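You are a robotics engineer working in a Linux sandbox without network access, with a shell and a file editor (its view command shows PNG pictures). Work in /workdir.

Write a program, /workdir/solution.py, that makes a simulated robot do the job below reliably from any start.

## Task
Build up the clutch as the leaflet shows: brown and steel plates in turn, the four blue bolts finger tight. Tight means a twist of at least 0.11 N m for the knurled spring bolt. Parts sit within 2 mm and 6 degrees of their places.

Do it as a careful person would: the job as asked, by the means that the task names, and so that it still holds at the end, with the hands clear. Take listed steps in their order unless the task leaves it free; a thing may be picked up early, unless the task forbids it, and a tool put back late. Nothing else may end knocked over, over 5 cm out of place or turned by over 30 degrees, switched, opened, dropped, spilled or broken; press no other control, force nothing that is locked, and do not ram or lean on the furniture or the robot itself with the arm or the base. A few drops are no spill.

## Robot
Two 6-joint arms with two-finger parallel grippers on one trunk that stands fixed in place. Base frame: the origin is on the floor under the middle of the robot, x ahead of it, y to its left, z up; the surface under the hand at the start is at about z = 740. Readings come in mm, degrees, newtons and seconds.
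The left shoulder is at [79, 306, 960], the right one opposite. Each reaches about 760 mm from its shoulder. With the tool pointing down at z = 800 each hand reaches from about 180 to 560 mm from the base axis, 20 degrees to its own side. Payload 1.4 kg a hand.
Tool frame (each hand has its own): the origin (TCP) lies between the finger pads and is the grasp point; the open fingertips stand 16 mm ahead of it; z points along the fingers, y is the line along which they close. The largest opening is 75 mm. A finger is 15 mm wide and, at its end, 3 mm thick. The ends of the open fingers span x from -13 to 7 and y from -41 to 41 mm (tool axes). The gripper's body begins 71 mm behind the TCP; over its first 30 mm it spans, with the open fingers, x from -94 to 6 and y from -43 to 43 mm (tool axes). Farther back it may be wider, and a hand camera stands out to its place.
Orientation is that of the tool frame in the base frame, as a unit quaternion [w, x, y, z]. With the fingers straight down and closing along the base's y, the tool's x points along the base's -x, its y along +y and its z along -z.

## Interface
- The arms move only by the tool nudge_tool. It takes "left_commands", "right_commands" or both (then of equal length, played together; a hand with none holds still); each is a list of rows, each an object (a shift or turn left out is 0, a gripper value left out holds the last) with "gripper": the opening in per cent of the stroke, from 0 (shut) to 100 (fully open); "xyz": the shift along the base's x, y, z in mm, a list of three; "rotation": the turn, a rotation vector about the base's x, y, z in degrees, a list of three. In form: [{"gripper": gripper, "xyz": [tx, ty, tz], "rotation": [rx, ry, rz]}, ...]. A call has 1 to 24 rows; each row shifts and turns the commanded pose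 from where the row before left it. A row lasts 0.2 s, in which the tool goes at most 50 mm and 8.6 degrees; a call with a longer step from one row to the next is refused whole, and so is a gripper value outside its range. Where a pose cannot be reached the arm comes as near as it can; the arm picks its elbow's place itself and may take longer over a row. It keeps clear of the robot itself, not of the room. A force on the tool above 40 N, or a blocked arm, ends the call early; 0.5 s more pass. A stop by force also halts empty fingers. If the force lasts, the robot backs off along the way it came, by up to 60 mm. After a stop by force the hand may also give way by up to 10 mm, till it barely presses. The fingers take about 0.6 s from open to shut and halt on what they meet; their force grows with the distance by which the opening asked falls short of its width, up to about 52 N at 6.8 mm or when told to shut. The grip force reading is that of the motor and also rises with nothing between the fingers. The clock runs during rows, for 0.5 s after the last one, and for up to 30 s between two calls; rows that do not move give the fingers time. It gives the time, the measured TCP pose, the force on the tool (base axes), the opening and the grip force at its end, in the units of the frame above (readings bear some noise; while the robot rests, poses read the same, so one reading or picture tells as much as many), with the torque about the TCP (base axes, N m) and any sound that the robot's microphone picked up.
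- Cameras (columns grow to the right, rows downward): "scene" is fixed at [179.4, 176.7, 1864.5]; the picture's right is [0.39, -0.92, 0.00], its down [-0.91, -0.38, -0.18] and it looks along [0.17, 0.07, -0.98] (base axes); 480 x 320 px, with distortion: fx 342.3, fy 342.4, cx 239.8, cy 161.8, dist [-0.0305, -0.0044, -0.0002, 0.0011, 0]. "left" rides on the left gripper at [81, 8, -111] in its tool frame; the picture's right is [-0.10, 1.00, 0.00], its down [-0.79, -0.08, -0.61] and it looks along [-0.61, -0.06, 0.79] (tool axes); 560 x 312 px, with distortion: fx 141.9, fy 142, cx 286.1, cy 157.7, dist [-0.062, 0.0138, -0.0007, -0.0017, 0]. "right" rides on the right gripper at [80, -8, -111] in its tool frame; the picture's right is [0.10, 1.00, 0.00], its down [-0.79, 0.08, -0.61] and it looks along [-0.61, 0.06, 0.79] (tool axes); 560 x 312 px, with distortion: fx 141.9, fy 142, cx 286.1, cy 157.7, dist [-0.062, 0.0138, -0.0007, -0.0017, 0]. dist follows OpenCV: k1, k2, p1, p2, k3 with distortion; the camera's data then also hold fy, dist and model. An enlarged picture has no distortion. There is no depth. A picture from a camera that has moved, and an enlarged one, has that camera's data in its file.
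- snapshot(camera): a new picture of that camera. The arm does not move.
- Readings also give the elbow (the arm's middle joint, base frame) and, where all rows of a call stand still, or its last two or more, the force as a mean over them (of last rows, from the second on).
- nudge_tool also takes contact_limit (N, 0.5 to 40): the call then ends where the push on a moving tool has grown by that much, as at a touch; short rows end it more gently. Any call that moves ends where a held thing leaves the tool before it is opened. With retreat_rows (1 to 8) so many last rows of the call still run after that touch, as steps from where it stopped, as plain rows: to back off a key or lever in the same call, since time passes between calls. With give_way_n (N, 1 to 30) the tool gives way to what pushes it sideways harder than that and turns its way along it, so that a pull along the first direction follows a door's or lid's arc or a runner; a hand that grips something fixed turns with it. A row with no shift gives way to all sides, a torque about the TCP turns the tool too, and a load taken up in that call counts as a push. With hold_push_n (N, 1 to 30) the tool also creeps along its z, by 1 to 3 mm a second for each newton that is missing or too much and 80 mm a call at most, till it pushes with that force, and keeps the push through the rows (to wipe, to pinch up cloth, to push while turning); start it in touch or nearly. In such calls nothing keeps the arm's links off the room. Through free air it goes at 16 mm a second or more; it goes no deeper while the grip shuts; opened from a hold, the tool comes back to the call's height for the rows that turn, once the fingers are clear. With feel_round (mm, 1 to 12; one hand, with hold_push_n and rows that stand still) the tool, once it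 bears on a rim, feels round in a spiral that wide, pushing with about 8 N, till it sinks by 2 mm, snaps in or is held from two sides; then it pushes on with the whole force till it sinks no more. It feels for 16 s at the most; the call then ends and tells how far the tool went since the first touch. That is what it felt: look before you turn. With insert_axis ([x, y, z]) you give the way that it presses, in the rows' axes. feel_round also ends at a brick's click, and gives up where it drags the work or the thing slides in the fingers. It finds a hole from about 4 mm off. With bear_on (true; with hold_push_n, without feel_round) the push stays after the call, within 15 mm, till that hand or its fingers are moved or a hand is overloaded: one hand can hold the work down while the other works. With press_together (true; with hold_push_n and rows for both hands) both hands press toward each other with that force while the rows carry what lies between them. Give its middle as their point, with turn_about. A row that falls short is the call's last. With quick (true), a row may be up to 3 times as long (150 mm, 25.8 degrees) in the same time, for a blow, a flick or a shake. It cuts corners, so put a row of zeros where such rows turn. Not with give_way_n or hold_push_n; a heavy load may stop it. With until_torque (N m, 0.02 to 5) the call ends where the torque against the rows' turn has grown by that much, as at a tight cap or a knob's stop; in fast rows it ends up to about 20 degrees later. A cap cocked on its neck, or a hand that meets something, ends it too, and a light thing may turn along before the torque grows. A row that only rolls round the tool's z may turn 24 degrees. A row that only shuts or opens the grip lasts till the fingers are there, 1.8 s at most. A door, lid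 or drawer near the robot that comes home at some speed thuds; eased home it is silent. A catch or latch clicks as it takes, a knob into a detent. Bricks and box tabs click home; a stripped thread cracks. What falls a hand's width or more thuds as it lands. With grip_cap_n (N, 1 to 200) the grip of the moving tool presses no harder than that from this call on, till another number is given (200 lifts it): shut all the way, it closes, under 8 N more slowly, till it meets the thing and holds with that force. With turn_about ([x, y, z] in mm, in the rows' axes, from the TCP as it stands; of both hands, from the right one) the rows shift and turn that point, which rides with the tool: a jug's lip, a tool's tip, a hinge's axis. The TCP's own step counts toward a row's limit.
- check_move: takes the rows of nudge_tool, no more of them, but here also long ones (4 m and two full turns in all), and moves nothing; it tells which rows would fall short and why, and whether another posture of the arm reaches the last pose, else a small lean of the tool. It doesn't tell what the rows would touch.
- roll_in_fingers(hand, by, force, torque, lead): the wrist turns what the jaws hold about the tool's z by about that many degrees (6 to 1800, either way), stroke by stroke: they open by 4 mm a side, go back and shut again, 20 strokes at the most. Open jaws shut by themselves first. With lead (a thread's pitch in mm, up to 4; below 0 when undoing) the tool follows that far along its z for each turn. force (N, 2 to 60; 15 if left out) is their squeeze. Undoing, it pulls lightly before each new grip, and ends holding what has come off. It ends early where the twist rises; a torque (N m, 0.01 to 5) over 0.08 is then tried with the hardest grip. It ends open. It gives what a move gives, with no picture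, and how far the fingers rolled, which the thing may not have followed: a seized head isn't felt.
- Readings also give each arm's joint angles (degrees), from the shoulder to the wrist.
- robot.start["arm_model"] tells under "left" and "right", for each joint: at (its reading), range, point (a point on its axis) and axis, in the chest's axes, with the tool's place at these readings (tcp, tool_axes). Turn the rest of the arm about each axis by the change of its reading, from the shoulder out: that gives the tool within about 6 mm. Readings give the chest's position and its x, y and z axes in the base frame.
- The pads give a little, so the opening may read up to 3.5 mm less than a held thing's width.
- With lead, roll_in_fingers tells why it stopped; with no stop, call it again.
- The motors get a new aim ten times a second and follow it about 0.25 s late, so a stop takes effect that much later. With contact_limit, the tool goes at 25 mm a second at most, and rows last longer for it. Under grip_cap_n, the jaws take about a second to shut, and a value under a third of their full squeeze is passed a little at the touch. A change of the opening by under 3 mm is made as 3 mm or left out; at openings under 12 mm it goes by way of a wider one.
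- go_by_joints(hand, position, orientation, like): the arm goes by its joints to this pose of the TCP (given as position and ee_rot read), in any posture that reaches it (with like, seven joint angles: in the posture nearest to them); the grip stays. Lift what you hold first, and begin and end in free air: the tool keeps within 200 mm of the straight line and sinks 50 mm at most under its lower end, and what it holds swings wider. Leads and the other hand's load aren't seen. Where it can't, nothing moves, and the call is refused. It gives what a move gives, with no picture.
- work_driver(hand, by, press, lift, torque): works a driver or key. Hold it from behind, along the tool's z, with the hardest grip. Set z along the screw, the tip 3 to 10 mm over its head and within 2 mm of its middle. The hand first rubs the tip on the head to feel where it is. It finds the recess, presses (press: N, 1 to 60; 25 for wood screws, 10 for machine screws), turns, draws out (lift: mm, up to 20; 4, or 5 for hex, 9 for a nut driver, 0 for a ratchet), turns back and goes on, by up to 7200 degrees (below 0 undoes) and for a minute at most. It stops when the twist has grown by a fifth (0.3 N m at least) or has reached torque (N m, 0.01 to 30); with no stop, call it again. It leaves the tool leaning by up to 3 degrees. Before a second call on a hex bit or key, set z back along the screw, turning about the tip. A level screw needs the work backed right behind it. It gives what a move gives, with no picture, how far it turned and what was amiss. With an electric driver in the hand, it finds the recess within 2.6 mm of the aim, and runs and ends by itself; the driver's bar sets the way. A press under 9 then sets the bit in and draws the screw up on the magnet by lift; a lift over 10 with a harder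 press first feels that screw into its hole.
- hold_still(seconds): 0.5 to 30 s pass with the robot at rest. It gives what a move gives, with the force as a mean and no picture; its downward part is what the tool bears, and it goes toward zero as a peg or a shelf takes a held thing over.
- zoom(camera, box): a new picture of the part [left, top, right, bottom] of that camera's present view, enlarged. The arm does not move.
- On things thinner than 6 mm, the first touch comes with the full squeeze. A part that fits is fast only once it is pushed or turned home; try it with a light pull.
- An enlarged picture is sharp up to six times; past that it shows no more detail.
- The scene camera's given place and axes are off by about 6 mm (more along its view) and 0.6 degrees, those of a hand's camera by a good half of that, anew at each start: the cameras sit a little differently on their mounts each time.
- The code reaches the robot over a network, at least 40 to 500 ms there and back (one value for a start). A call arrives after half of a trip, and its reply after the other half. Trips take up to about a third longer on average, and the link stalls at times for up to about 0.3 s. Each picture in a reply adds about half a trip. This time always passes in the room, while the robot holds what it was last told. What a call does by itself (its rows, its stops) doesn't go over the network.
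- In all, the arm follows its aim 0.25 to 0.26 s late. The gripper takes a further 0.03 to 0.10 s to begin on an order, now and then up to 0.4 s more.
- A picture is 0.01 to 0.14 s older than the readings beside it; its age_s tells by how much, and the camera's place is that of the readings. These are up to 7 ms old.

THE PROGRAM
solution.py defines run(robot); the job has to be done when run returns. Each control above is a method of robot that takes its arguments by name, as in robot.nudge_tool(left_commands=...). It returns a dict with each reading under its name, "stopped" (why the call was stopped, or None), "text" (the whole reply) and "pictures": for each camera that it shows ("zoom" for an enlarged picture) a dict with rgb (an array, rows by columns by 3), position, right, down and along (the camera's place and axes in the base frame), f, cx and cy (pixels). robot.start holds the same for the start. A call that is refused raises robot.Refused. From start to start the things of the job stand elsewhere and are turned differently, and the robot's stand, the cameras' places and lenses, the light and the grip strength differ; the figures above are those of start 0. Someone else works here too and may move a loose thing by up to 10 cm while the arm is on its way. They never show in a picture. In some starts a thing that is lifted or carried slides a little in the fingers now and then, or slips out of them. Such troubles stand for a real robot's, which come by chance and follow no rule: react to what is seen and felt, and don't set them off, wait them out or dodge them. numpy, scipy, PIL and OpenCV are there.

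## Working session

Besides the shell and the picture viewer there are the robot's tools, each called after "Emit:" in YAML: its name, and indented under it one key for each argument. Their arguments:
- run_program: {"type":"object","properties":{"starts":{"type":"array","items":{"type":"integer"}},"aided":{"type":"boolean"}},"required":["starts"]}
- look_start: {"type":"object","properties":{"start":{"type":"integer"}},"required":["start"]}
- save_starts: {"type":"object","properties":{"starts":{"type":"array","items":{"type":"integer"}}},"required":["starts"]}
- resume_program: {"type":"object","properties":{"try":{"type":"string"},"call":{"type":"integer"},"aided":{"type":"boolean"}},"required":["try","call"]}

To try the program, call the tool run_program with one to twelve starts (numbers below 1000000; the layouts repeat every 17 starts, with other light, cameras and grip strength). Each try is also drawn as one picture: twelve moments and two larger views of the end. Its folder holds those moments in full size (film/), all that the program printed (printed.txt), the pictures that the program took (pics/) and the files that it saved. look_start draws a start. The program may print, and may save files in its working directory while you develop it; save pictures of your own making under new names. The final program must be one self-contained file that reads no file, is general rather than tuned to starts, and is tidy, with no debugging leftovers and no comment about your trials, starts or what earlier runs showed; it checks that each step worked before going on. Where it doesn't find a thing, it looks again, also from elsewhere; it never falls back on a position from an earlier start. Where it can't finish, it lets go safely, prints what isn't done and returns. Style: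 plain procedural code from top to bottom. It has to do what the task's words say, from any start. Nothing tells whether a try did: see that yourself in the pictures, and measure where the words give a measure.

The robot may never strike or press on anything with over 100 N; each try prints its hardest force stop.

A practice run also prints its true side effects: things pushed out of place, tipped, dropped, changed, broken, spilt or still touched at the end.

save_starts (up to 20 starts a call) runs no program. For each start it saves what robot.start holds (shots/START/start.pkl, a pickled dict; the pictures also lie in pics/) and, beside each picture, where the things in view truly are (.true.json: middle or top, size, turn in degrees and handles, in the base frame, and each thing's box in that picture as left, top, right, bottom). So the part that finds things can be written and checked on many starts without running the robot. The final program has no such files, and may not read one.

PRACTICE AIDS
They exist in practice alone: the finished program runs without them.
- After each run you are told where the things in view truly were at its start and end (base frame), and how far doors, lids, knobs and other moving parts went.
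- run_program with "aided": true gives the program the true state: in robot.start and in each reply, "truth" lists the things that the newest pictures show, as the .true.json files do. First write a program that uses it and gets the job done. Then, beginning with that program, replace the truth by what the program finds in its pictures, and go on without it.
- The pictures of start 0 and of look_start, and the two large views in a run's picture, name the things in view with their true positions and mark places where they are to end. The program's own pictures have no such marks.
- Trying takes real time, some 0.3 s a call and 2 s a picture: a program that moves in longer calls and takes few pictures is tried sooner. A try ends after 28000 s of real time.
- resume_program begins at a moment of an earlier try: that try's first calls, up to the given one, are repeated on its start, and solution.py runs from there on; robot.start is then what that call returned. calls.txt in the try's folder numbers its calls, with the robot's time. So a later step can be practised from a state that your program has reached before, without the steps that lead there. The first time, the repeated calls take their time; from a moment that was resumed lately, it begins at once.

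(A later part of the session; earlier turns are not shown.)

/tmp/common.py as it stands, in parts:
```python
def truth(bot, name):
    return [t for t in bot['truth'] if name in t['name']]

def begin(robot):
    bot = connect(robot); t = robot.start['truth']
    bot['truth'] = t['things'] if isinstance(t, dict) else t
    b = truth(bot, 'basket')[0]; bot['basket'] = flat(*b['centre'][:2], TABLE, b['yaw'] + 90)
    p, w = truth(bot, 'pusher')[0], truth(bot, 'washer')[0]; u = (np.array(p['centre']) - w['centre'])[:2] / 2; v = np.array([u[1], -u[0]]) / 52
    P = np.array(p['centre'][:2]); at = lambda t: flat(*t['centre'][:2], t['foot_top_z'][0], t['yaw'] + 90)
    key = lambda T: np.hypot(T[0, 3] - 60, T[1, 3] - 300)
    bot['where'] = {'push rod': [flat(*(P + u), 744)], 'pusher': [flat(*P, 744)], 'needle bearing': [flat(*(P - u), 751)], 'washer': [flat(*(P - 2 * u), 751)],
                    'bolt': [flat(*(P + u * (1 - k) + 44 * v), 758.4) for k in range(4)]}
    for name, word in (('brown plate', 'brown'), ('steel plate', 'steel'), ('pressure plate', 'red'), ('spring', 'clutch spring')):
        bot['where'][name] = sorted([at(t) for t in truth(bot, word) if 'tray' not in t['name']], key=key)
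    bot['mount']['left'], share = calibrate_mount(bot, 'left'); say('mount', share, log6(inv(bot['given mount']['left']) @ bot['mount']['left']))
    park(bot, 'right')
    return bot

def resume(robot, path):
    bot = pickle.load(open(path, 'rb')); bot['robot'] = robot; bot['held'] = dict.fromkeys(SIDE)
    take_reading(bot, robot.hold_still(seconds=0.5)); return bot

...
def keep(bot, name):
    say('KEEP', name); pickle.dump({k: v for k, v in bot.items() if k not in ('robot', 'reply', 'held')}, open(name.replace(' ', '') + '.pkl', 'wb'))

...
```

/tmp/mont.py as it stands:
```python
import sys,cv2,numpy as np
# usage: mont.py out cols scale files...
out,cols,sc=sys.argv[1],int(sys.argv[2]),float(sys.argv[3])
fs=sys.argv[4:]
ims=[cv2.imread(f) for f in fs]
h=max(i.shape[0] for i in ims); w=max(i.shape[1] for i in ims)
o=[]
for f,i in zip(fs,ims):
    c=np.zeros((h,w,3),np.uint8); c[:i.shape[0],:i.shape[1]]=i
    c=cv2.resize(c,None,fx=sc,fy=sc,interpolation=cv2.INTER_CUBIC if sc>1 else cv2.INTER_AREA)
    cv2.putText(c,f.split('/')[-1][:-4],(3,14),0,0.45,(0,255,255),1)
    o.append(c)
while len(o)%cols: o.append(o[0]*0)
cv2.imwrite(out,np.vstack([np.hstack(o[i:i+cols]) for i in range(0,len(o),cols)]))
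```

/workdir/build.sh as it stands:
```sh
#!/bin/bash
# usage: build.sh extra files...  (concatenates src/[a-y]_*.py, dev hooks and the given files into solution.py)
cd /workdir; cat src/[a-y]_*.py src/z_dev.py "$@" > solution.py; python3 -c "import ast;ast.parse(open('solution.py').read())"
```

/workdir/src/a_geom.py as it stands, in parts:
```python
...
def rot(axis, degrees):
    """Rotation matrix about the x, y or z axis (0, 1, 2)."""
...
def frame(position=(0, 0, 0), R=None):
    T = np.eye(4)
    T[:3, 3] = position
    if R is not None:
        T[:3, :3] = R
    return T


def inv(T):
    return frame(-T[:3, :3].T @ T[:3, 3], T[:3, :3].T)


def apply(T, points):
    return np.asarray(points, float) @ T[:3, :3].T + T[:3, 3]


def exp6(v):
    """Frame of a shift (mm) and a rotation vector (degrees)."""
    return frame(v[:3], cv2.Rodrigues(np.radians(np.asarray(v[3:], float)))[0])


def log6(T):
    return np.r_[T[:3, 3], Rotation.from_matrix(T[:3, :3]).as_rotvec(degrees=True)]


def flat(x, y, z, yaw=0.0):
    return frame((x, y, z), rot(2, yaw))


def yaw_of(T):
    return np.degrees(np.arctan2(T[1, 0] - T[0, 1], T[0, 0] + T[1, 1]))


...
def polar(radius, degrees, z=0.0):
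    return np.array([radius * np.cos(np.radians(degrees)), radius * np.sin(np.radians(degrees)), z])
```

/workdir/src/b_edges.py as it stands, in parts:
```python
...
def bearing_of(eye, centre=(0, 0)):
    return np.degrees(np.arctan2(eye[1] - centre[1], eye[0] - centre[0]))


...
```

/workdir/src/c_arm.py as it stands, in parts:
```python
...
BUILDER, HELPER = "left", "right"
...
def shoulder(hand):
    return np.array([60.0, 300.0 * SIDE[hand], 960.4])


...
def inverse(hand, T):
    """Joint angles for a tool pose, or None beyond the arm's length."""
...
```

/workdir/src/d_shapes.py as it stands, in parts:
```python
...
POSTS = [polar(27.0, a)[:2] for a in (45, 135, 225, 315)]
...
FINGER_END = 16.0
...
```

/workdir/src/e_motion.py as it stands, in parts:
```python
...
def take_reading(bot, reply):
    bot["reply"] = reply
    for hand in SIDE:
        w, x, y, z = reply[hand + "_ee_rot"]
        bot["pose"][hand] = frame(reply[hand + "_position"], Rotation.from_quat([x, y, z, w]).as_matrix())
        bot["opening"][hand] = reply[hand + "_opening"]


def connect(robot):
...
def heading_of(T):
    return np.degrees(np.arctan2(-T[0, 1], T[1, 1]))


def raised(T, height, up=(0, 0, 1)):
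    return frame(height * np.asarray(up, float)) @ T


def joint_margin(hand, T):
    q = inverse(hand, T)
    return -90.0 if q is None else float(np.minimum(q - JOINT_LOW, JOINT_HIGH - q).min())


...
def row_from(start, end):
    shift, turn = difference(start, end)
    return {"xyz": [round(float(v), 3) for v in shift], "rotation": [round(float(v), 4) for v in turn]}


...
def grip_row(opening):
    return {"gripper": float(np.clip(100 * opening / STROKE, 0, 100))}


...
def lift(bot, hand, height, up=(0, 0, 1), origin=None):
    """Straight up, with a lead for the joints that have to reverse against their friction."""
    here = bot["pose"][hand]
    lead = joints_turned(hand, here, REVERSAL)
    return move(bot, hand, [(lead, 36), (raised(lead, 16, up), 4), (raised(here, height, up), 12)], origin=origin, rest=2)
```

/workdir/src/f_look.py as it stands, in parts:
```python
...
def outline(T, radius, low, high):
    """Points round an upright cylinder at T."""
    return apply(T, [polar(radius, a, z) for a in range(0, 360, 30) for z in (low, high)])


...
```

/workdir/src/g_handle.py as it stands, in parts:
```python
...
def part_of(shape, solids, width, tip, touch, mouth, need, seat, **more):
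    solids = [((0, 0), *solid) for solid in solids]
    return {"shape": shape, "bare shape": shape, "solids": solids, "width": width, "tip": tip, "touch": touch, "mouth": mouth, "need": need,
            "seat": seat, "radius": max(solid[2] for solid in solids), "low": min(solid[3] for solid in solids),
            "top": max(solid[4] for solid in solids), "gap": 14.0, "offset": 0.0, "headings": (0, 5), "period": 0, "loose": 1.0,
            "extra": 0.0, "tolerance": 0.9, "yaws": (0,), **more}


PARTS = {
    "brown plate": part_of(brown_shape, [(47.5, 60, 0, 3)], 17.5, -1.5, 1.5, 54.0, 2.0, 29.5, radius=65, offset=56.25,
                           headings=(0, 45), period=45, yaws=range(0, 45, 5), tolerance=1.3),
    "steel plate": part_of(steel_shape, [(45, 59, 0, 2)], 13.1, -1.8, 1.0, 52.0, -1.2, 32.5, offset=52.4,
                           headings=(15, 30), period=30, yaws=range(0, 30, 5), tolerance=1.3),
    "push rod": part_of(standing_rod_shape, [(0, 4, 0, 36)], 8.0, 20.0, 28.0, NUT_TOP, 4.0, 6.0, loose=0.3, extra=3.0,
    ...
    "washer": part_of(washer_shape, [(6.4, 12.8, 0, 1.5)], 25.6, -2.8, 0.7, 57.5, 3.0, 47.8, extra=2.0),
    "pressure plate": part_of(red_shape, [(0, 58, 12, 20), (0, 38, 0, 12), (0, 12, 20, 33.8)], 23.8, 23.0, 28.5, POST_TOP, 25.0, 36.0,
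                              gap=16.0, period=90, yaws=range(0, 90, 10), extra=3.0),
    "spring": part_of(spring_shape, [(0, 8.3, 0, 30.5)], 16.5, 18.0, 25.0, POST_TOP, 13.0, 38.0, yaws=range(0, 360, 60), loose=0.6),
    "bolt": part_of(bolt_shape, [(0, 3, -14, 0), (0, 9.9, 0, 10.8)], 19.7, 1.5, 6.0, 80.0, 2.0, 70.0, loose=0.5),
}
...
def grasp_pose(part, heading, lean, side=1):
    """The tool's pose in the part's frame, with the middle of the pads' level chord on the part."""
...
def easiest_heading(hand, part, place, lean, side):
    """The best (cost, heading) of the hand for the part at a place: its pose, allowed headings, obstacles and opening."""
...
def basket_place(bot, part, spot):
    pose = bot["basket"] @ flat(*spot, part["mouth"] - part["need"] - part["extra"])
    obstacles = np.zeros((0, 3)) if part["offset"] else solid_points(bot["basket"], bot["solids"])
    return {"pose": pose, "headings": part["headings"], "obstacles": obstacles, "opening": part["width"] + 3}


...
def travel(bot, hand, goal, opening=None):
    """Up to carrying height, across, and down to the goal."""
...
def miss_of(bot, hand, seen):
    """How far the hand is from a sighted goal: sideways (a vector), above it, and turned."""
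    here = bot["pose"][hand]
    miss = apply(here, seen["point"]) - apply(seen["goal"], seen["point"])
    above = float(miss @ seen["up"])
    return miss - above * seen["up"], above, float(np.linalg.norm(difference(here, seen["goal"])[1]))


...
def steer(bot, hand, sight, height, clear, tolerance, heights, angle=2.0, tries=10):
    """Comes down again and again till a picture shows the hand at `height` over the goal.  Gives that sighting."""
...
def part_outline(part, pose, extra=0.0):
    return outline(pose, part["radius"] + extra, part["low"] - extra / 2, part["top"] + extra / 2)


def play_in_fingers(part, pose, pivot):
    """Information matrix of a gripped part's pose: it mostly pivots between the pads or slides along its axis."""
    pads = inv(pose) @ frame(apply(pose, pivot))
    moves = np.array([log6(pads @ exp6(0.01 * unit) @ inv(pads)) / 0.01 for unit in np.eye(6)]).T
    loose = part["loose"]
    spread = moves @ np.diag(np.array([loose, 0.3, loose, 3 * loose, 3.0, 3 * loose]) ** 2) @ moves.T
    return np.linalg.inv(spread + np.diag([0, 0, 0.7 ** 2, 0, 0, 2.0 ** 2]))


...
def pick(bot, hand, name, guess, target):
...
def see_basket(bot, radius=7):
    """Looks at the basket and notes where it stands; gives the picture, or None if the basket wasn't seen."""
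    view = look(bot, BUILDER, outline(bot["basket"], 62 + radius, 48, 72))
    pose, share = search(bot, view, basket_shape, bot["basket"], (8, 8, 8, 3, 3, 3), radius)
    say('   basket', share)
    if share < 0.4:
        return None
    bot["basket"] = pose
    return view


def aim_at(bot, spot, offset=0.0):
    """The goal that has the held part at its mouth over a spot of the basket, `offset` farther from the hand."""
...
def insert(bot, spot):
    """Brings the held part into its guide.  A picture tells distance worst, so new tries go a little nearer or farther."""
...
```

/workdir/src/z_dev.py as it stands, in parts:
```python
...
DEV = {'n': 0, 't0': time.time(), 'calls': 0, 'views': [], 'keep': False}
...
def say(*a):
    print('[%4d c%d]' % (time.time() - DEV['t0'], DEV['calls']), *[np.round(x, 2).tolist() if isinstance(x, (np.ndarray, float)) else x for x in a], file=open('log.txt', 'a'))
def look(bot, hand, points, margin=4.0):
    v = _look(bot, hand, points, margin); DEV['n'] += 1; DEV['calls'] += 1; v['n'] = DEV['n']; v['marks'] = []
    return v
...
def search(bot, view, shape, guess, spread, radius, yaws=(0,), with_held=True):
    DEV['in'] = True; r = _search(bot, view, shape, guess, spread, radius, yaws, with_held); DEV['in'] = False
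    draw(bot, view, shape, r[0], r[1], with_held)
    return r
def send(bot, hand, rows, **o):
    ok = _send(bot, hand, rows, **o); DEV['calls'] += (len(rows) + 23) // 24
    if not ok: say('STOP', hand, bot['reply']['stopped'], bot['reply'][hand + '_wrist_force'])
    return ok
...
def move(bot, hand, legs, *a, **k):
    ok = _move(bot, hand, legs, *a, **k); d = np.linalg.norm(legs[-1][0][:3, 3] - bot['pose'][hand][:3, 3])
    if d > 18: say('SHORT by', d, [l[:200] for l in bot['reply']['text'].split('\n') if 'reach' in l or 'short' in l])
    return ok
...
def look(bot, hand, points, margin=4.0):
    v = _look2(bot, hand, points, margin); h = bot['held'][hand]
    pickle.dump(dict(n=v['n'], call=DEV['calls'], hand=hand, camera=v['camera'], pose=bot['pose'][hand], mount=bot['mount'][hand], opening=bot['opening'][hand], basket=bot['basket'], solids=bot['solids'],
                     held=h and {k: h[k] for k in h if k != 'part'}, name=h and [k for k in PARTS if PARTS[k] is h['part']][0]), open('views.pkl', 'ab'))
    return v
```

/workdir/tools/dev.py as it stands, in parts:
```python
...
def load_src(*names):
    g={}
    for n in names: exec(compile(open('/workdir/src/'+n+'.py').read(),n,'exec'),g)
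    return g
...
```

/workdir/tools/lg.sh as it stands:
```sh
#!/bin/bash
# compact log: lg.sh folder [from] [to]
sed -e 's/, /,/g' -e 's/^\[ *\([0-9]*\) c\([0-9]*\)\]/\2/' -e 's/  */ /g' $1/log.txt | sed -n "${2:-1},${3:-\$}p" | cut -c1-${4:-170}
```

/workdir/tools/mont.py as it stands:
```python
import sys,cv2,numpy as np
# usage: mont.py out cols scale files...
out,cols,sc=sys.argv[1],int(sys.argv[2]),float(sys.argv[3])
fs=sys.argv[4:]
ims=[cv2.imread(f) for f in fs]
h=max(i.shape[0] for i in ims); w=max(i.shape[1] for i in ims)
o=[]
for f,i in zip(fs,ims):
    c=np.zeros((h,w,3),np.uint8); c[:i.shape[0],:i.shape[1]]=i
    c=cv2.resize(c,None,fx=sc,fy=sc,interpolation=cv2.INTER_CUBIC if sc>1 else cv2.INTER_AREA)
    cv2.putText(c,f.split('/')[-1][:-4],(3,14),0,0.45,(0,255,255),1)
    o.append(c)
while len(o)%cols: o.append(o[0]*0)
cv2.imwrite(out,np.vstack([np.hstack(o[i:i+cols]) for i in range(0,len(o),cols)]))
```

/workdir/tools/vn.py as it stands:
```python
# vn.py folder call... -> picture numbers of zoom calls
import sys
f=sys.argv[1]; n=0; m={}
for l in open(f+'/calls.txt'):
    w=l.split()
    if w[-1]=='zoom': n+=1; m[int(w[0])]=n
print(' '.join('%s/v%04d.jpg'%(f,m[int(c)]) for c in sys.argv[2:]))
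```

View /tmp/m.png

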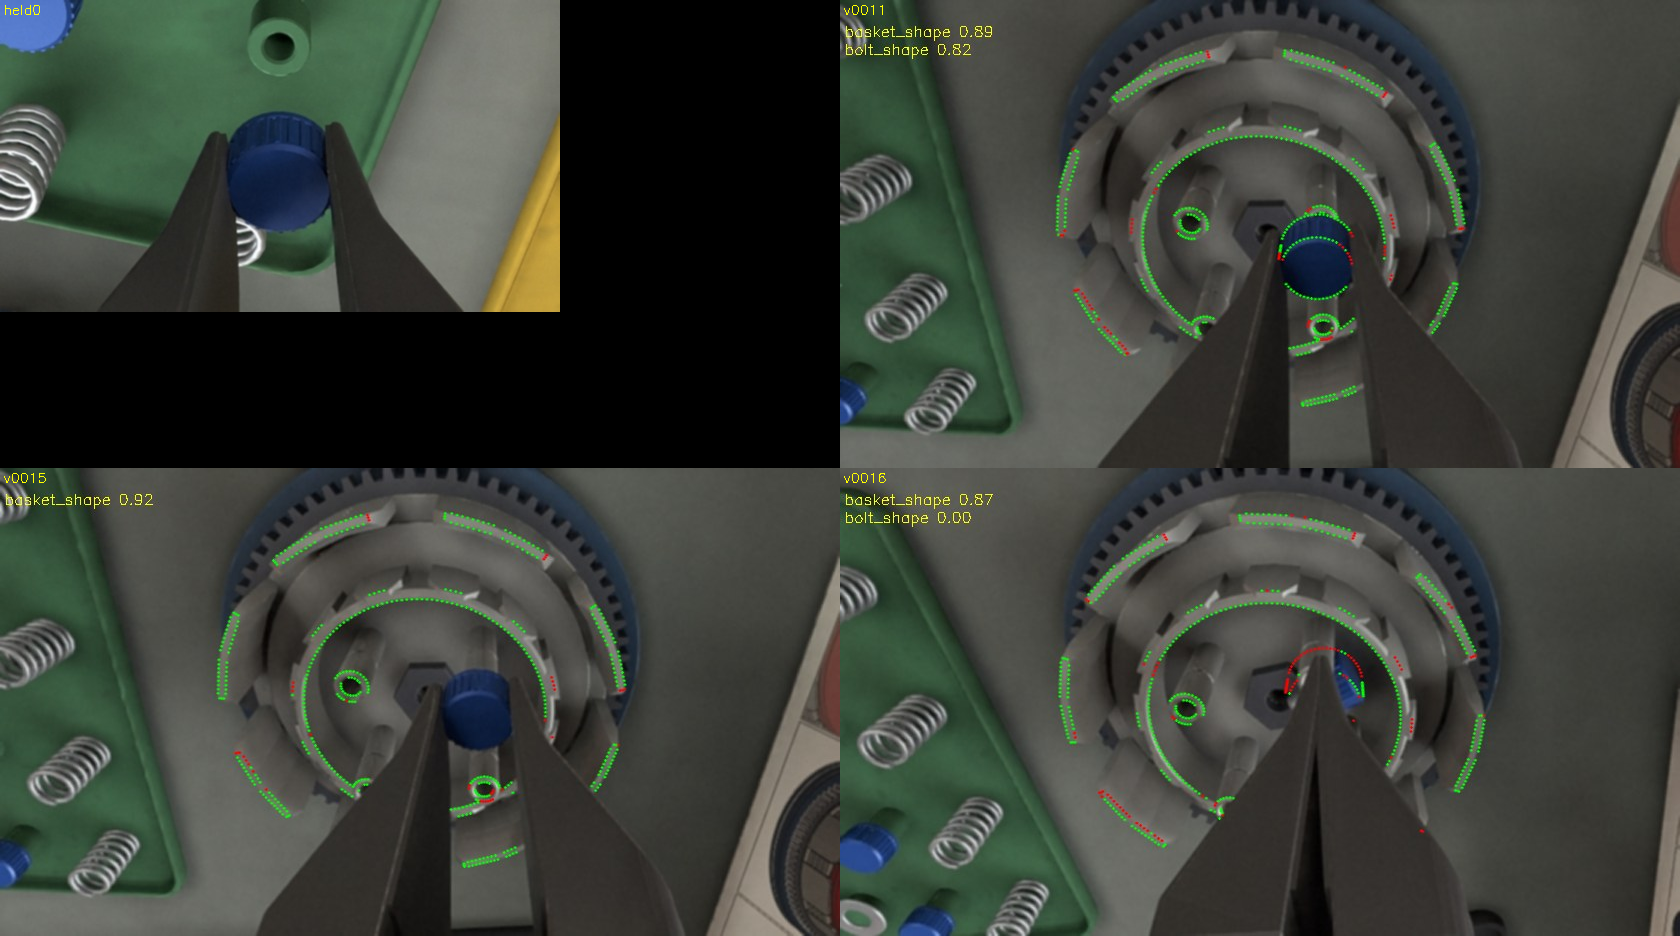

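```bash
cd /workdir && python - <<'EOF'
import json,glob
n=0
for f in sorted(glob.glob('shots/*/pics/*.true.json')):
    t=json.load(open(f)); t=t['things'] if isinstance(t,dict) else t
    for x in t:
        if 'bolt' in x['name'] and n<2: print(f,x); n+=1
EOF
python tools/mont.py /tmp/m.png 2 1 runs/023_start2/held0.jpg $(python tools/vn.py runs/023_start2 20 22 42); ls runs/023_start2/pics | head -20; sed -n 30,60p runs/023_start2/calls.txt | tr '\n' ';'
```

```text
000_left.json
000_left.png
000_right.json
000_right.png
000_scene.json
000_scene.png
001_zoom.json
001_zoom.png
005_zoom.json
005_zoom.png
007_zoom.json
007_zoom.png
009_zoom.json
009_zoom.png
012_zoom.json
012_zoom.png
014_zoom.json
014_zoom.png
018_zoom.json
018_zoom.png
30 42.8 s zoom;31 45.5 s nudge_tool;32 45.6 s zoom;33 48.2 s nudge_tool;34 48.3 s zoom;35 50.8 s nudge_tool;36 50.9 s zoom;37 53.5 s nudge_tool;38 53.5 s zoom;39 56.3 s nudge_tool;40 56.4 s snapshot;41 57.6 s nudge_tool;42 57.7 s zoom;43 58.0 s snapshot;44 60.0 s nudge_tool;45 61.2 s nudge_tool;46 61.3 s zoom;47 61.5 s snapshot;48 64.3 s nudge_tool;49 64.4 s zoom;50 64.7 s snapshot;51 67.1 s nudge_tool;52 69.9 s nudge_tool;53 71.5 s nudge_tool;54 74.5 s nudge_tool;55 76.9 s nudge_tool;56 79.7 s nudge_tool;57 81.2 s nudge_tool;58 84.0 s nudge_tool;59 86.4 s nudge_tool;60 89.2 s nudge_tool;
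```

View /tmp/m.png

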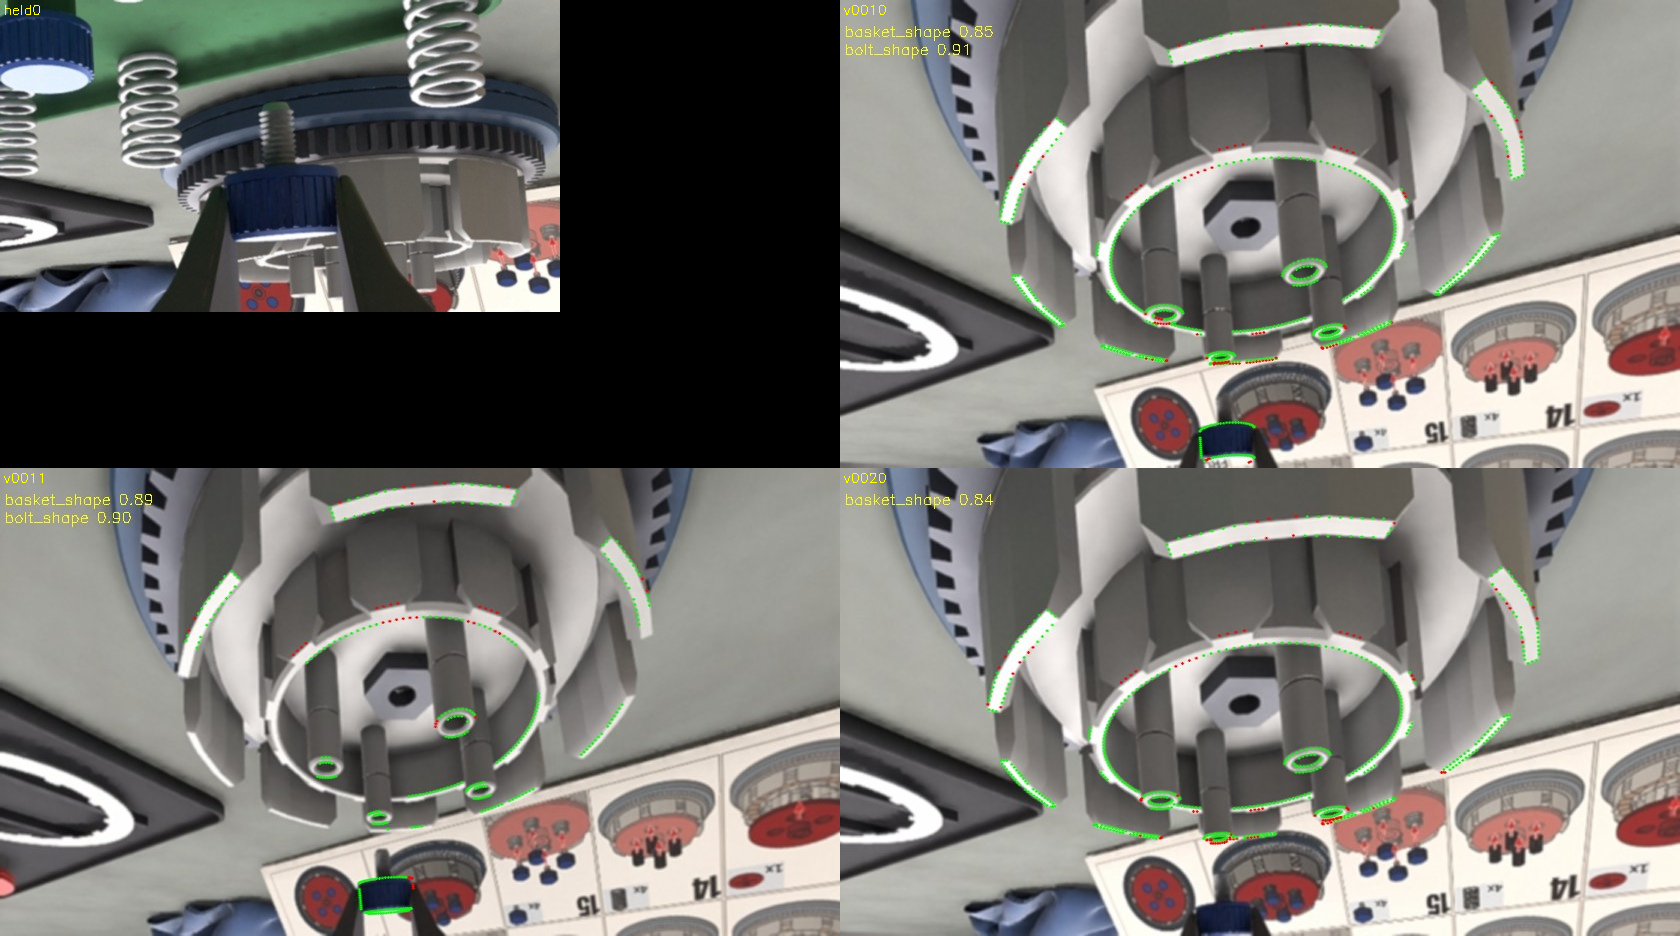

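```bash
cd /workdir && cat tools/dev.py | head -60; ls runs/023_start2/pics | sed -n 17,30p | tr '\n' ' '; python - <<'EOF'
import cv2
im=cv2.imread('runs/023_start2/held0.jpg')
cv2.imwrite('/tmp/m.png',cv2.resize(im[85:255,200:360],None,fx=6,fy=6,interpolation=cv2.INTER_CUBIC))
EOF
```

```text
import sys,pickle,numpy as np,cv2,glob,os
from scipy.spatial.transform import Rotation
def load_src(*names):
    g={}
    for n in names: exec(compile(open('/workdir/src/'+n+'.py').read(),n,'exec'),g)
    return g
def cam_of(p):
    T=np.eye(4); R=np.array([p['right'],p['down'],p['along']]).T
    T[:3,:3]=Rotation.from_matrix(R).as_matrix(); T[:3,3]=p['position']; return T
def rectify(p,T_obj_in_cam,z,half,res=0.2,c=(0,0)):
    a=np.arange(-half,half,res); X,Y=np.meshgrid(a+c[0],-a+c[1])
    P=np.stack([X,Y,X*0+z],-1)@T_obj_in_cam[:3,:3].T+T_obj_in_cam[:3,3]
    u=(P[...,0]/P[...,2]*p['f']+p['cx']).astype('f4'); v=(P[...,1]/P[...,2]*p['f']+p['cy']).astype('f4')
    return cv2.remap(np.ascontiguousarray(p['rgb'][:,:,::-1]),u,v,cv2.INTER_CUBIC)
def grid(ims,cols,out):
    h=max(i.shape[0] for i in ims); w=max(i.shape[1] for i in ims); o=[]
    for i in ims:
        c=np.zeros((h,w,3),np.uint8); c[:i.shape[0],:i.shape[1]]=i; o.append(c)
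    while len(o)%cols: o.append(o[0]*0)
    cv2.imwrite(out,np.vstack([np.hstack(o[i:i+cols]) for i in range(0,len(o),cols)]))
def overlay(G,p,T,edges,sc=2,reach=2,crop=None):
    v=G['make_view'](p); im=cv2.resize(np.ascontiguousarray(p['rgb'][:,:,::-1]),None,fx=sc,fy=sc,interpolation=cv2.INTER_CUBIC)
    keep,px,n=G['edges_in_view'](v,T,edges)
    if len(keep):
        off,st=G['match_edges'](v,px,n,edges[keep,6:],reach)
        for u,o,s in zip(px,off,st):
            c=(0,255,0) if s>0 and abs(o)<1 else (0,0,255)
            cv2.circle(im,tuple(np.round(((u+.5)*sc-.5)*8).astype(int)),8,c,-1,cv2.LINE_AA,3)
    return im
def calibrate(G,items,shape,D,free,reaches=(5,4,3,2,2,2),spread=(30,30,30,10,10,10),fixed_pose=None):
    """items: list of [views,T]; joint fit of dims and poses"""
    inv,apply,exp6=G['inv'],G['apply'],G['exp6']
    for reach in reaches:
        n=len(free); H=np.zeros((n+6*len(items),)*2); b=np.zeros(len(H)); rs=[]
        for i,it in enumerate(items):
            views,T=it[0],it[1]; eye=inv(T)[:3,3]; E=shape(eye,D)
            dE=[]
            for k in free:
                for h in(1e-4,-1e-4,1e-6):
                    E2=shape(eye,{**D,k:D[k]+h})
                    if E2.shape==E.shape: dE.append((E2[:,:3]-E[:,:3])/h); break
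                else: dE.append(E[:,:3]*0)
            for v in views:
                keep,px,nn=G['edges_in_view'](v,T,E)
                if len(keep)<3: continue
                rows,off,st=G['edge_equations']([v],T,E,reach)
                J=np.c_[np.array([(rows[:,:3]*d[keep]).sum(1) for d in dE]).reshape(n,len(keep)).T,rows]
                w=np.minimum(st/0.03,1)*np.maximum(0,1-(off/(max(1.3,reach*0.9)))**2)**2
                idx=list(range(n))+list(range(n+6*i,n+6*i+6))
                H[np.ix_(idx,idx)]+=J.T@(J*w[:,None]); b[idx]+=J.T@(w*off); rs+=list(np.where(st>0,off,9))
        H+=np.diag(np.r_[np.ones(n)*0.3,np.tile(1/np.array(spread,float)**2,len(items))])
        x=np.linalg.solve(H,b)
        for k,d in zip(free,x): D[k]+=d
        for i,it in enumerate(items): it[1]=it[1]@exp6(x[n+6*i:n+6*i+6])
    rs=np.array(rs); sd=np.sqrt(np.diag(np.linalg.inv(H)))[:n]*0.5
    print('inl %.2f rms %.2f'%((abs(rs)<1).mean(),rs[abs(rs)<1.5].std()),' '.join('%s=%.2f(%.2f)'%(k,D[k],s) for k,s in zip(free,sd)))
def tool(d,h):
    q=d[h+'_ee_rot']; T=np.eye(4); T[:3,3]=d[h+'_position']; T[:3,:3]=Rotation.from_quat([q[1],q[2],q[3],q[0]]).as_matrix(); return T
np.set_printoptions(linewidth=200,suppress=True)
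014_zoom.json 014_zoom.png 018_zoom.json 018_zoom.png 019_zoom.json 019_zoom.png 021_zoom.json 021_zoom.png 024_zoom.json 024_zoom.png 026_zoom.json 026_zoom.png 029_zoom.json 029_zoom.png 
```

View /tmp/m.png

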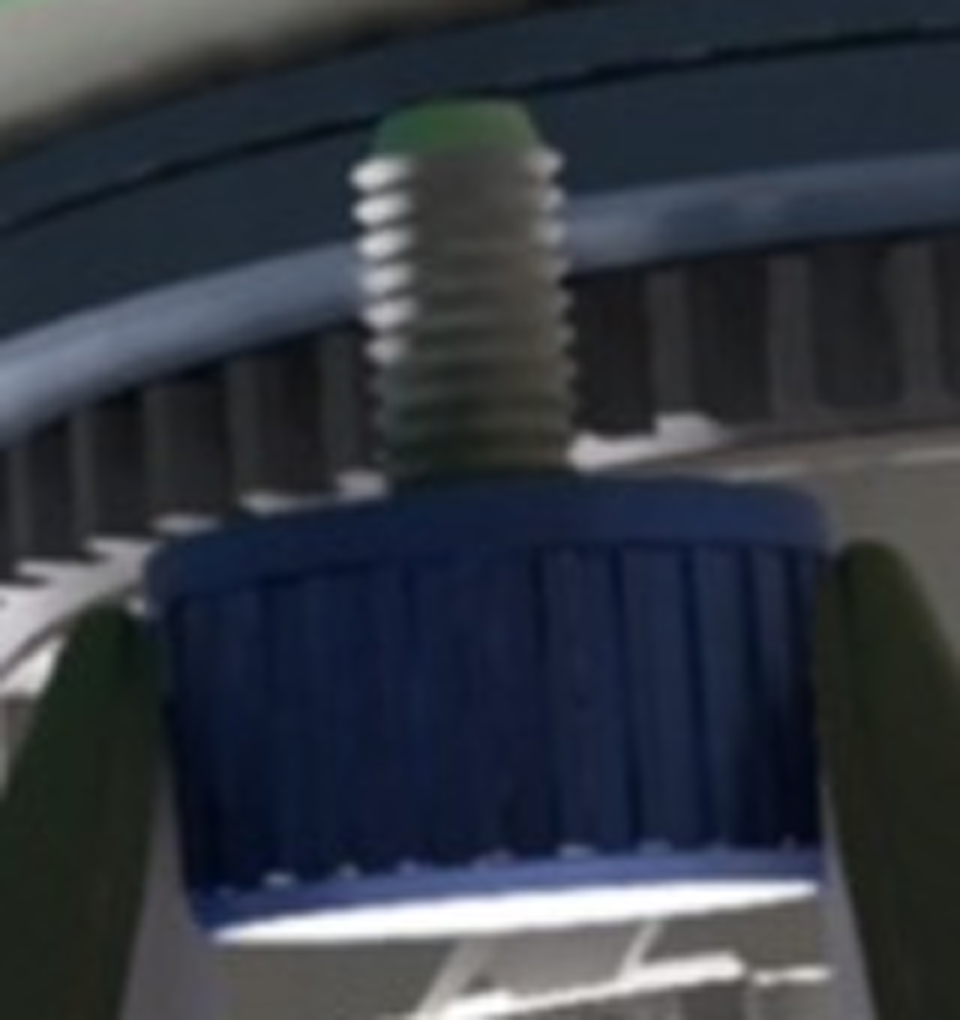

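```bash
cd /workdir && tools/lg.sh runs/023_start2 | grep -e 'axis in' -e turned | head -14; python - <<'EOF'
import sys; sys.path.insert(0,'tools')
from dev import *
G=load_src('a_geom','b_edges','c_arm','d_shapes','e_motion','f_look','g_handle'); globals().update(G)
part=PARTS['bolt']
for D in (415,460,500,540,580,620,650,670):
    out=[]
    for L in (0,10,20,30,36,44,48,52,56,60):
        ok=[]
        for h in range(0,125,5):
            m=min(joint_margin('left',flat(60+D,300,740+z)@grasp_pose(part,s*h,L)) for z in (68,82) for s in (1,-1))
            q=inverse('left',flat(60+D,300,740+80)@grasp_pose(part,h,L))
            if m>3 and q[2]>48: ok.append(h)
            else: break
        q=inverse('left',flat(60+D,300,740+80)@grasp_pose(part,0,L))
        out.append('%d:%s(%s)'%(L,max(ok) if ok else '-', '-' if q is None else int(q[2])))
    print(D,' '.join(out))
EOF
```

```text
44 turned [-4.5,1.1,-0.2] [-0.01,-0.03,0.02] 18.6
46 axis in tool at end [10.21,-2.58,14.54] [7.99,0.46,16.14]
49 axis in tool at start [12.43,2.52,15.55]
52 turned [-7.4,2.5,0.3] [0.02,-0.05,0.07] 0.0
56 turned [-7.9,2.1,-0.1] [0.01,-0.03,0.03] 0.0
60 turned [-8.3,0.5,0.2] [0.02,-0.03,0.08] 0.0
62 axis in tool at end [14.11,-3.21,17.72] [7.99,0.46,16.14]
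65 axis in tool at start [17.64,2.57,18.71]
68 turned [-7.6,0.6,0.1] [-0.02,-0.08,0.08] 0.0
72 turned [-7.5,1.4,0.7] [0.02,-0.04,0.06] 0.0
76 turned [-7.6,0.8,0.6] [0.0,-0.06,0.05] 0.0
78 axis in tool at end [13.36,-3.12,17.09] [7.99,0.46,16.14]
81 axis in tool at start [12.81,1.67,15.22]
84 turned [-7.4,2.0,1.4] [-0.03,-0.05,0.07] 0.0
415 0:110(70) 10:105(87) 20:100(102) 30:95(115) 36:90(122) 44:90(131) 48:85(136) 52:85(140) 56:80(144) 60:80(147)
460 0:-(44) 10:105(69) 20:100(87) 30:95(102) 36:95(110) 44:90(120) 48:85(124) 52:85(129) 56:80(132) 60:80(136)
500 0:-(-) 10:-(47) 20:85(71) 30:85(89) 36:80(98) 44:80(109) 48:80(113) 52:80(118) 56:80(122) 60:80(126)
540 0:-(-) 10:-(-) 20:20(50) 30:60(74) 36:65(84) 44:65(96) 48:70(102) 52:70(106) 56:70(111) 60:70(115)
580 0:-(-) 10:-(-) 20:-(-) 30:20(53) 36:40(68) 44:55(82) 48:55(88) 52:60(94) 56:60(98) 60:60(103)
620 0:-(-) 10:-(-) 20:-(-) 30:-(-) 36:-(43) 44:35(65) 48:40(72) 52:45(79) 56:50(84) 60:50(89)
650 0:-(-) 10:-(-) 20:-(-) 30:-(-) 36:-(-) 44:-(47) 48:20(57) 52:30(65) 56:35(72) 60:40(78)
670 0:-(-) 10:-(-) 20:-(-) 30:-(-) 36:-(-) 44:-(23) 48:-(43) 52:15(54) 56:25(62) 60:35(69)
```

```bash
cd /workdir && python - <<'EOF'
import re
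p='src/g_handle.py'; s=open(p).read()
s=s.replace('''    view = look(bot, BUILDER, outline(bot["basket"], 62 + radius, 48, 72))
''','''    points, held = outline(bot["basket"], 62 + radius, 48, 72), bot["held"][BUILDER]
    if held:
        points = np.vstack([points, part_outline(held["part"], bot["pose"][BUILDER] @ held["pose"], 3)])
    view = look(bot, BUILDER, points)
''')
s=s.replace('[(0, 3, -14, 0), (0, 9.9, 0, 10.8)], 19.7, 1.5, 6.0, 80.0, 2.0, 70.0, loose=0.5)','[(0, 3, -13, 0), (0, 9.9, 0, 10.8)], 19.7, 1.5, 6.0, 79.0, 0.6, 66.0, loose=0.5, pitch=1.0)')
s=s.replace('"extra": 0.0, "tolerance"','"pitch": 3.0, "extra": 0.0, "tolerance"')
s=s.replace('3 * loose, 3.0, 3 * loose]','3 * loose, part["pitch"], 3 * loose]')
s=s.replace('POST_TOP, 25.0, 36.0,','POST_TOP, 25.0, 35.0,').replace('POST_TOP, 13.0, 38.0,','POST_TOP, 13.0, 37.0,')
open(p,'w').write(s)
p='src/z_dev.py'; s=open(p).read()
s+='''
class Spy:
    def __init__(self, robot): self.r = robot; self.start = robot.start; self.Refused = robot.Refused
    def __getattr__(self, k):
        f = getattr(self.r, k)
        def g(**a):
            r = f(**a)
            if k == 'zoom' and 'truth' in r: t = r['truth']; DEV['truth'] = t['things'] if isinstance(t, dict) else t
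            return r
        return g
'''
open(p,'w').write(s)
p='/tmp/common.py'; s=open(p).read()
s=s.replace("bot = connect(robot); t =","bot = connect(Spy(robot)); t =").replace("bot['robot'] = robot;","bot['robot'] = Spy(robot);")
open(p,'w').write(s)
EOF
cat > /tmp/run13.py <<'EOF'

def bolt_truth(bot, tag, spot):
    b = truth(bot, 'basket')[0]; c = apply(flat(*b['centre'][:2], 0, b['yaw'] + 90), [*spot, 0])
    t = DEV.get('truth', [])
    say('TRUE', tag, len(t), [(round(x['centre'][0] - c[0]), round(x['centre'][1] - c[1]), x['foot_top_z'], x['tilt'], x['yaw']) for x in t if 'bolt' in x['name'] and np.hypot(x['centre'][0] - c[0], x['centre'][1] - c[1]) < 30])

def see_bolt(bot, spot, z):
    view = look(bot, 'left', outline(bot['basket'], 66, 48, 92))
    bot['basket'], share = search(bot, view, basket_shape, bot['basket'], (8, 8, 8, 3, 3, 3), 7)
    pose, share = search(bot, view, bolt_shape, bot['basket'] @ flat(*spot, z), (1.5, 1.5, 5, 2, 2, 1), 5, with_held=False)
    r = log6(inv(bot['basket'] @ flat(*spot, 0)) @ pose); say('  bolt seen', share, r)
    look(bot, 'left', outline(bot['basket'] @ flat(*spot, z), 8, 0, 10)); bolt_truth(bot, '', spot); return r[2]

def state(bot, tag, spot):
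    r = bot['reply']; seen = aim_at(bot, spot); aside, above, turn = miss_of(bot, 'left', seen)
    say(tag, 'aside', rot(2, -heading_of(bot['pose']['left'])) @ aside, 'above', above, 'F', r['left_wrist_force'], 'M', r['left_moment'], r['left_opening'])

def run(robot):
    bot = begin(robot); hand = 'left'; part = PARTS['bolt']
    dist = lambda s: np.hypot(*(apply(bot['basket'], [*s, 0])[:2] - [60, 300]))
    spots = sorted(POSTS, key=lambda s: -dist(s))
    for n, spot in enumerate(spots[::3]):
        D = dist(spot); near = D < 480
        lean = 20 if near else 44 if D < 610 else 52
        toward = bearing_of(apply(bot['basket'], [*spot, 0]), shoulder(hand)) - yaw_of(bot['basket'])
        room = [a for a in range(0, 61, 5) if joint_margin(hand, bot['basket'] @ flat(*spot, 82) @ grasp_pose(part, toward + a, lean)) > 5]
        half = max(room)
        global plan_grasp
        def plan_grasp(h, p, s, t, leans=None):
            taking = easiest_heading(h, p, s, lean, 1)[1]
            return {"lean": lean, "grasp": grasp_pose(p, taking, lean), "turn": toward + half - taking, "cost": 0.0, "pivot": polar(0, 0, p["touch"])}
        say('D', D, 'lean', lean, 'half', half)
        plan = pick(bot, hand, 'bolt', bot['where']['bolt'].pop(0), basket_place(bot, part, spot))
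        if not plan: return say('PICK FAILED')
        sent = insert(bot, spot)
        if sent is None: say('INSERT FAILED'); sent = bot['pose'][hand]
        up = bot['basket'][:3, 2]; held = bot['held'][hand]
        lower = raised(sent, -2.5, up); move(bot, hand, [(lower, 2.5)], origin=sent); sent = lower
        z = see_bolt(bot, spot, 78); state(bot, 'pressed', spot); keep(bot, 'bolt%d' % DEV['calls'])
        axis = apply(sent @ held['pose'], [0, 0, 0]); base = sent
        about = lambda a, dz=0: frame(axis + dz * up) @ exp6(np.r_[0, 0, 0, up * a]) @ frame(-axis) @ base
        def arcrows(a, b, z0=0, z1=0):
            c = int(np.ceil(abs(b - a) / 8.0)) or 1
            P = [about(a + (b - a) * i / c, z0 + (z1 - z0) * i / c) for i in range(c + 1)]
            return [row_from(*p) for p in zip(P, P[1:])]
        at = 0.0
        for to in [-a for a in (12, 25, 45, 75) if a < 2 * half - 5] + [-2.0 * half]:
            send(bot, hand, arcrows(at, to) + [{}]); held['turn'] += to - at; at = to
            z = see_bolt(bot, spot, z); state(bot, 'turned %d' % to, spot)
            if near and n == 0:
                send(bot, hand, arcrows(at, at, 0, 7) + [{}]); z2 = see_bolt(bot, spot, z); state(bot, '   pulled', spot)
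                send(bot, hand, arcrows(at, at, 7, 0) + [{}])
        lo, dz = at, 3.0
        send(bot, hand, arcrows(at, at, 0, dz) + [{}])
        for k in range(8):
            send(bot, hand, [grip_row(32), {}]); bot['held'][hand] = None
            if k % 3 == 0: z = see_bolt(bot, spot, z); say('axis in tool at end', apply(inv(bot['pose'][hand]) @ bot['basket'], [*spot, z]), held['pose'][:3, 3])
            send(bot, hand, arcrows(lo, 0, dz, dz) + [{}])
            if k % 3 == 0: z = see_bolt(bot, spot, z); say('axis in tool at start', apply(inv(bot['pose'][hand]) @ bot['basket'], [*spot, z]))
            send(bot, hand, [grip_row(0)], grip_cap_n=15)
            if bot['opening'][hand] < 10: say('LOST'); break
            send(bot, hand, arcrows(0, lo, dz, dz + lo / 360) + [{}]); dz += lo / 360
            say('turned', bot['reply']['left_wrist_force'], bot['reply']['left_moment'], bot['opening'][hand], bot['reply']['left_finger_force'])
        send(bot, hand, [grip_row(32), {}], grip_cap_n=200); z = see_bolt(bot, spot, z)
        if near and n == 0:
            move(bot, hand, [(raised(bot['pose'][hand], 20, up), 10)])
            goal = lambda: bot['basket'] @ flat(*spot, z) @ grasp_pose({**part, 'tip': 4.0, 'touch': 8.0}, toward, 0)
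            travel(bot, hand, raised(goal(), 14))
            def sight():
                see_basket(bot, 12); return {"goal": goal(), "up": bot['basket'][:3, 2], "point": [0, 0, FINGER_END]}
            steer(bot, hand, sight, 0.0, 12, 1.2, (-1, 1))
            for k in range(6):
                r = robot.roll_in_fingers(hand=hand, by=1080, force=15, torque=0.15, lead=1.0); take_reading(bot, r); DEV['calls'] += 1
                say('roll', [l for l in r['text'].split('\n') if not l.startswith(('left_', 'right_', 'chest'))], r['left_moment']); z = see_bolt(bot, spot, z)
                if r['stopped']: break
            for cap in (8, 15, 25, 60):
                send(bot, hand, [{'rotation': [0, 0, 7.5]}] * 2); send(bot, hand, [grip_row(0)], grip_cap_n=cap)
                for j in range(3):
                    send(bot, hand, [{'rotation': [0, 0, -5]}] * 2 + [{}] * 3); say('cap', cap, bot['reply']['left_moment'], bot['reply']['left_finger_force'], [l for l in bot['reply']['text'].split('\n') if 'sound' in l])
                send(bot, hand, [grip_row(30)] + [{'rotation': [0, 0, 7.5]}] * 2, grip_cap_n=200); see_bolt(bot, spot, z)
        lift(bot, hand, 45, up)
EOF
./build.sh /tmp/common.py /tmp/run13.py && python -c "import solution"; python tools/mont.py /tmp/m.png 2 1 $(python tools/vn.py runs/022_start1 292 294 296 328); sed -n '320,327p' runs/022_start1/log.txt | cut -c1-150
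```

```text
[ 967 c296]    steer 0.0 aside [-0.27, -0.53, -0.02] above 3.92 turn 0.69
[ 976 c298]    part 0.82 5.62
[ 976 c298]    steer 0.0 aside [-9.06, -3.97, -0.82] above 2.33 turn 2.23
[ 984 c300]    part 0.88 6.15
[ 984 c300]    steer 0.0 aside [0.91, 1.9, 0.07] above 1.26 turn 0.72
[ 984 c300] at grasp [-2.1, 0.02, -1.24, 0.3, 0.65, 0.07]
[ 987 c301] grip 24.1 55.1
[ 995 c303] in hand 0.66 [0.56, -0.47, 0.82, 2.36, -6.08, 0.0] 24.1
```

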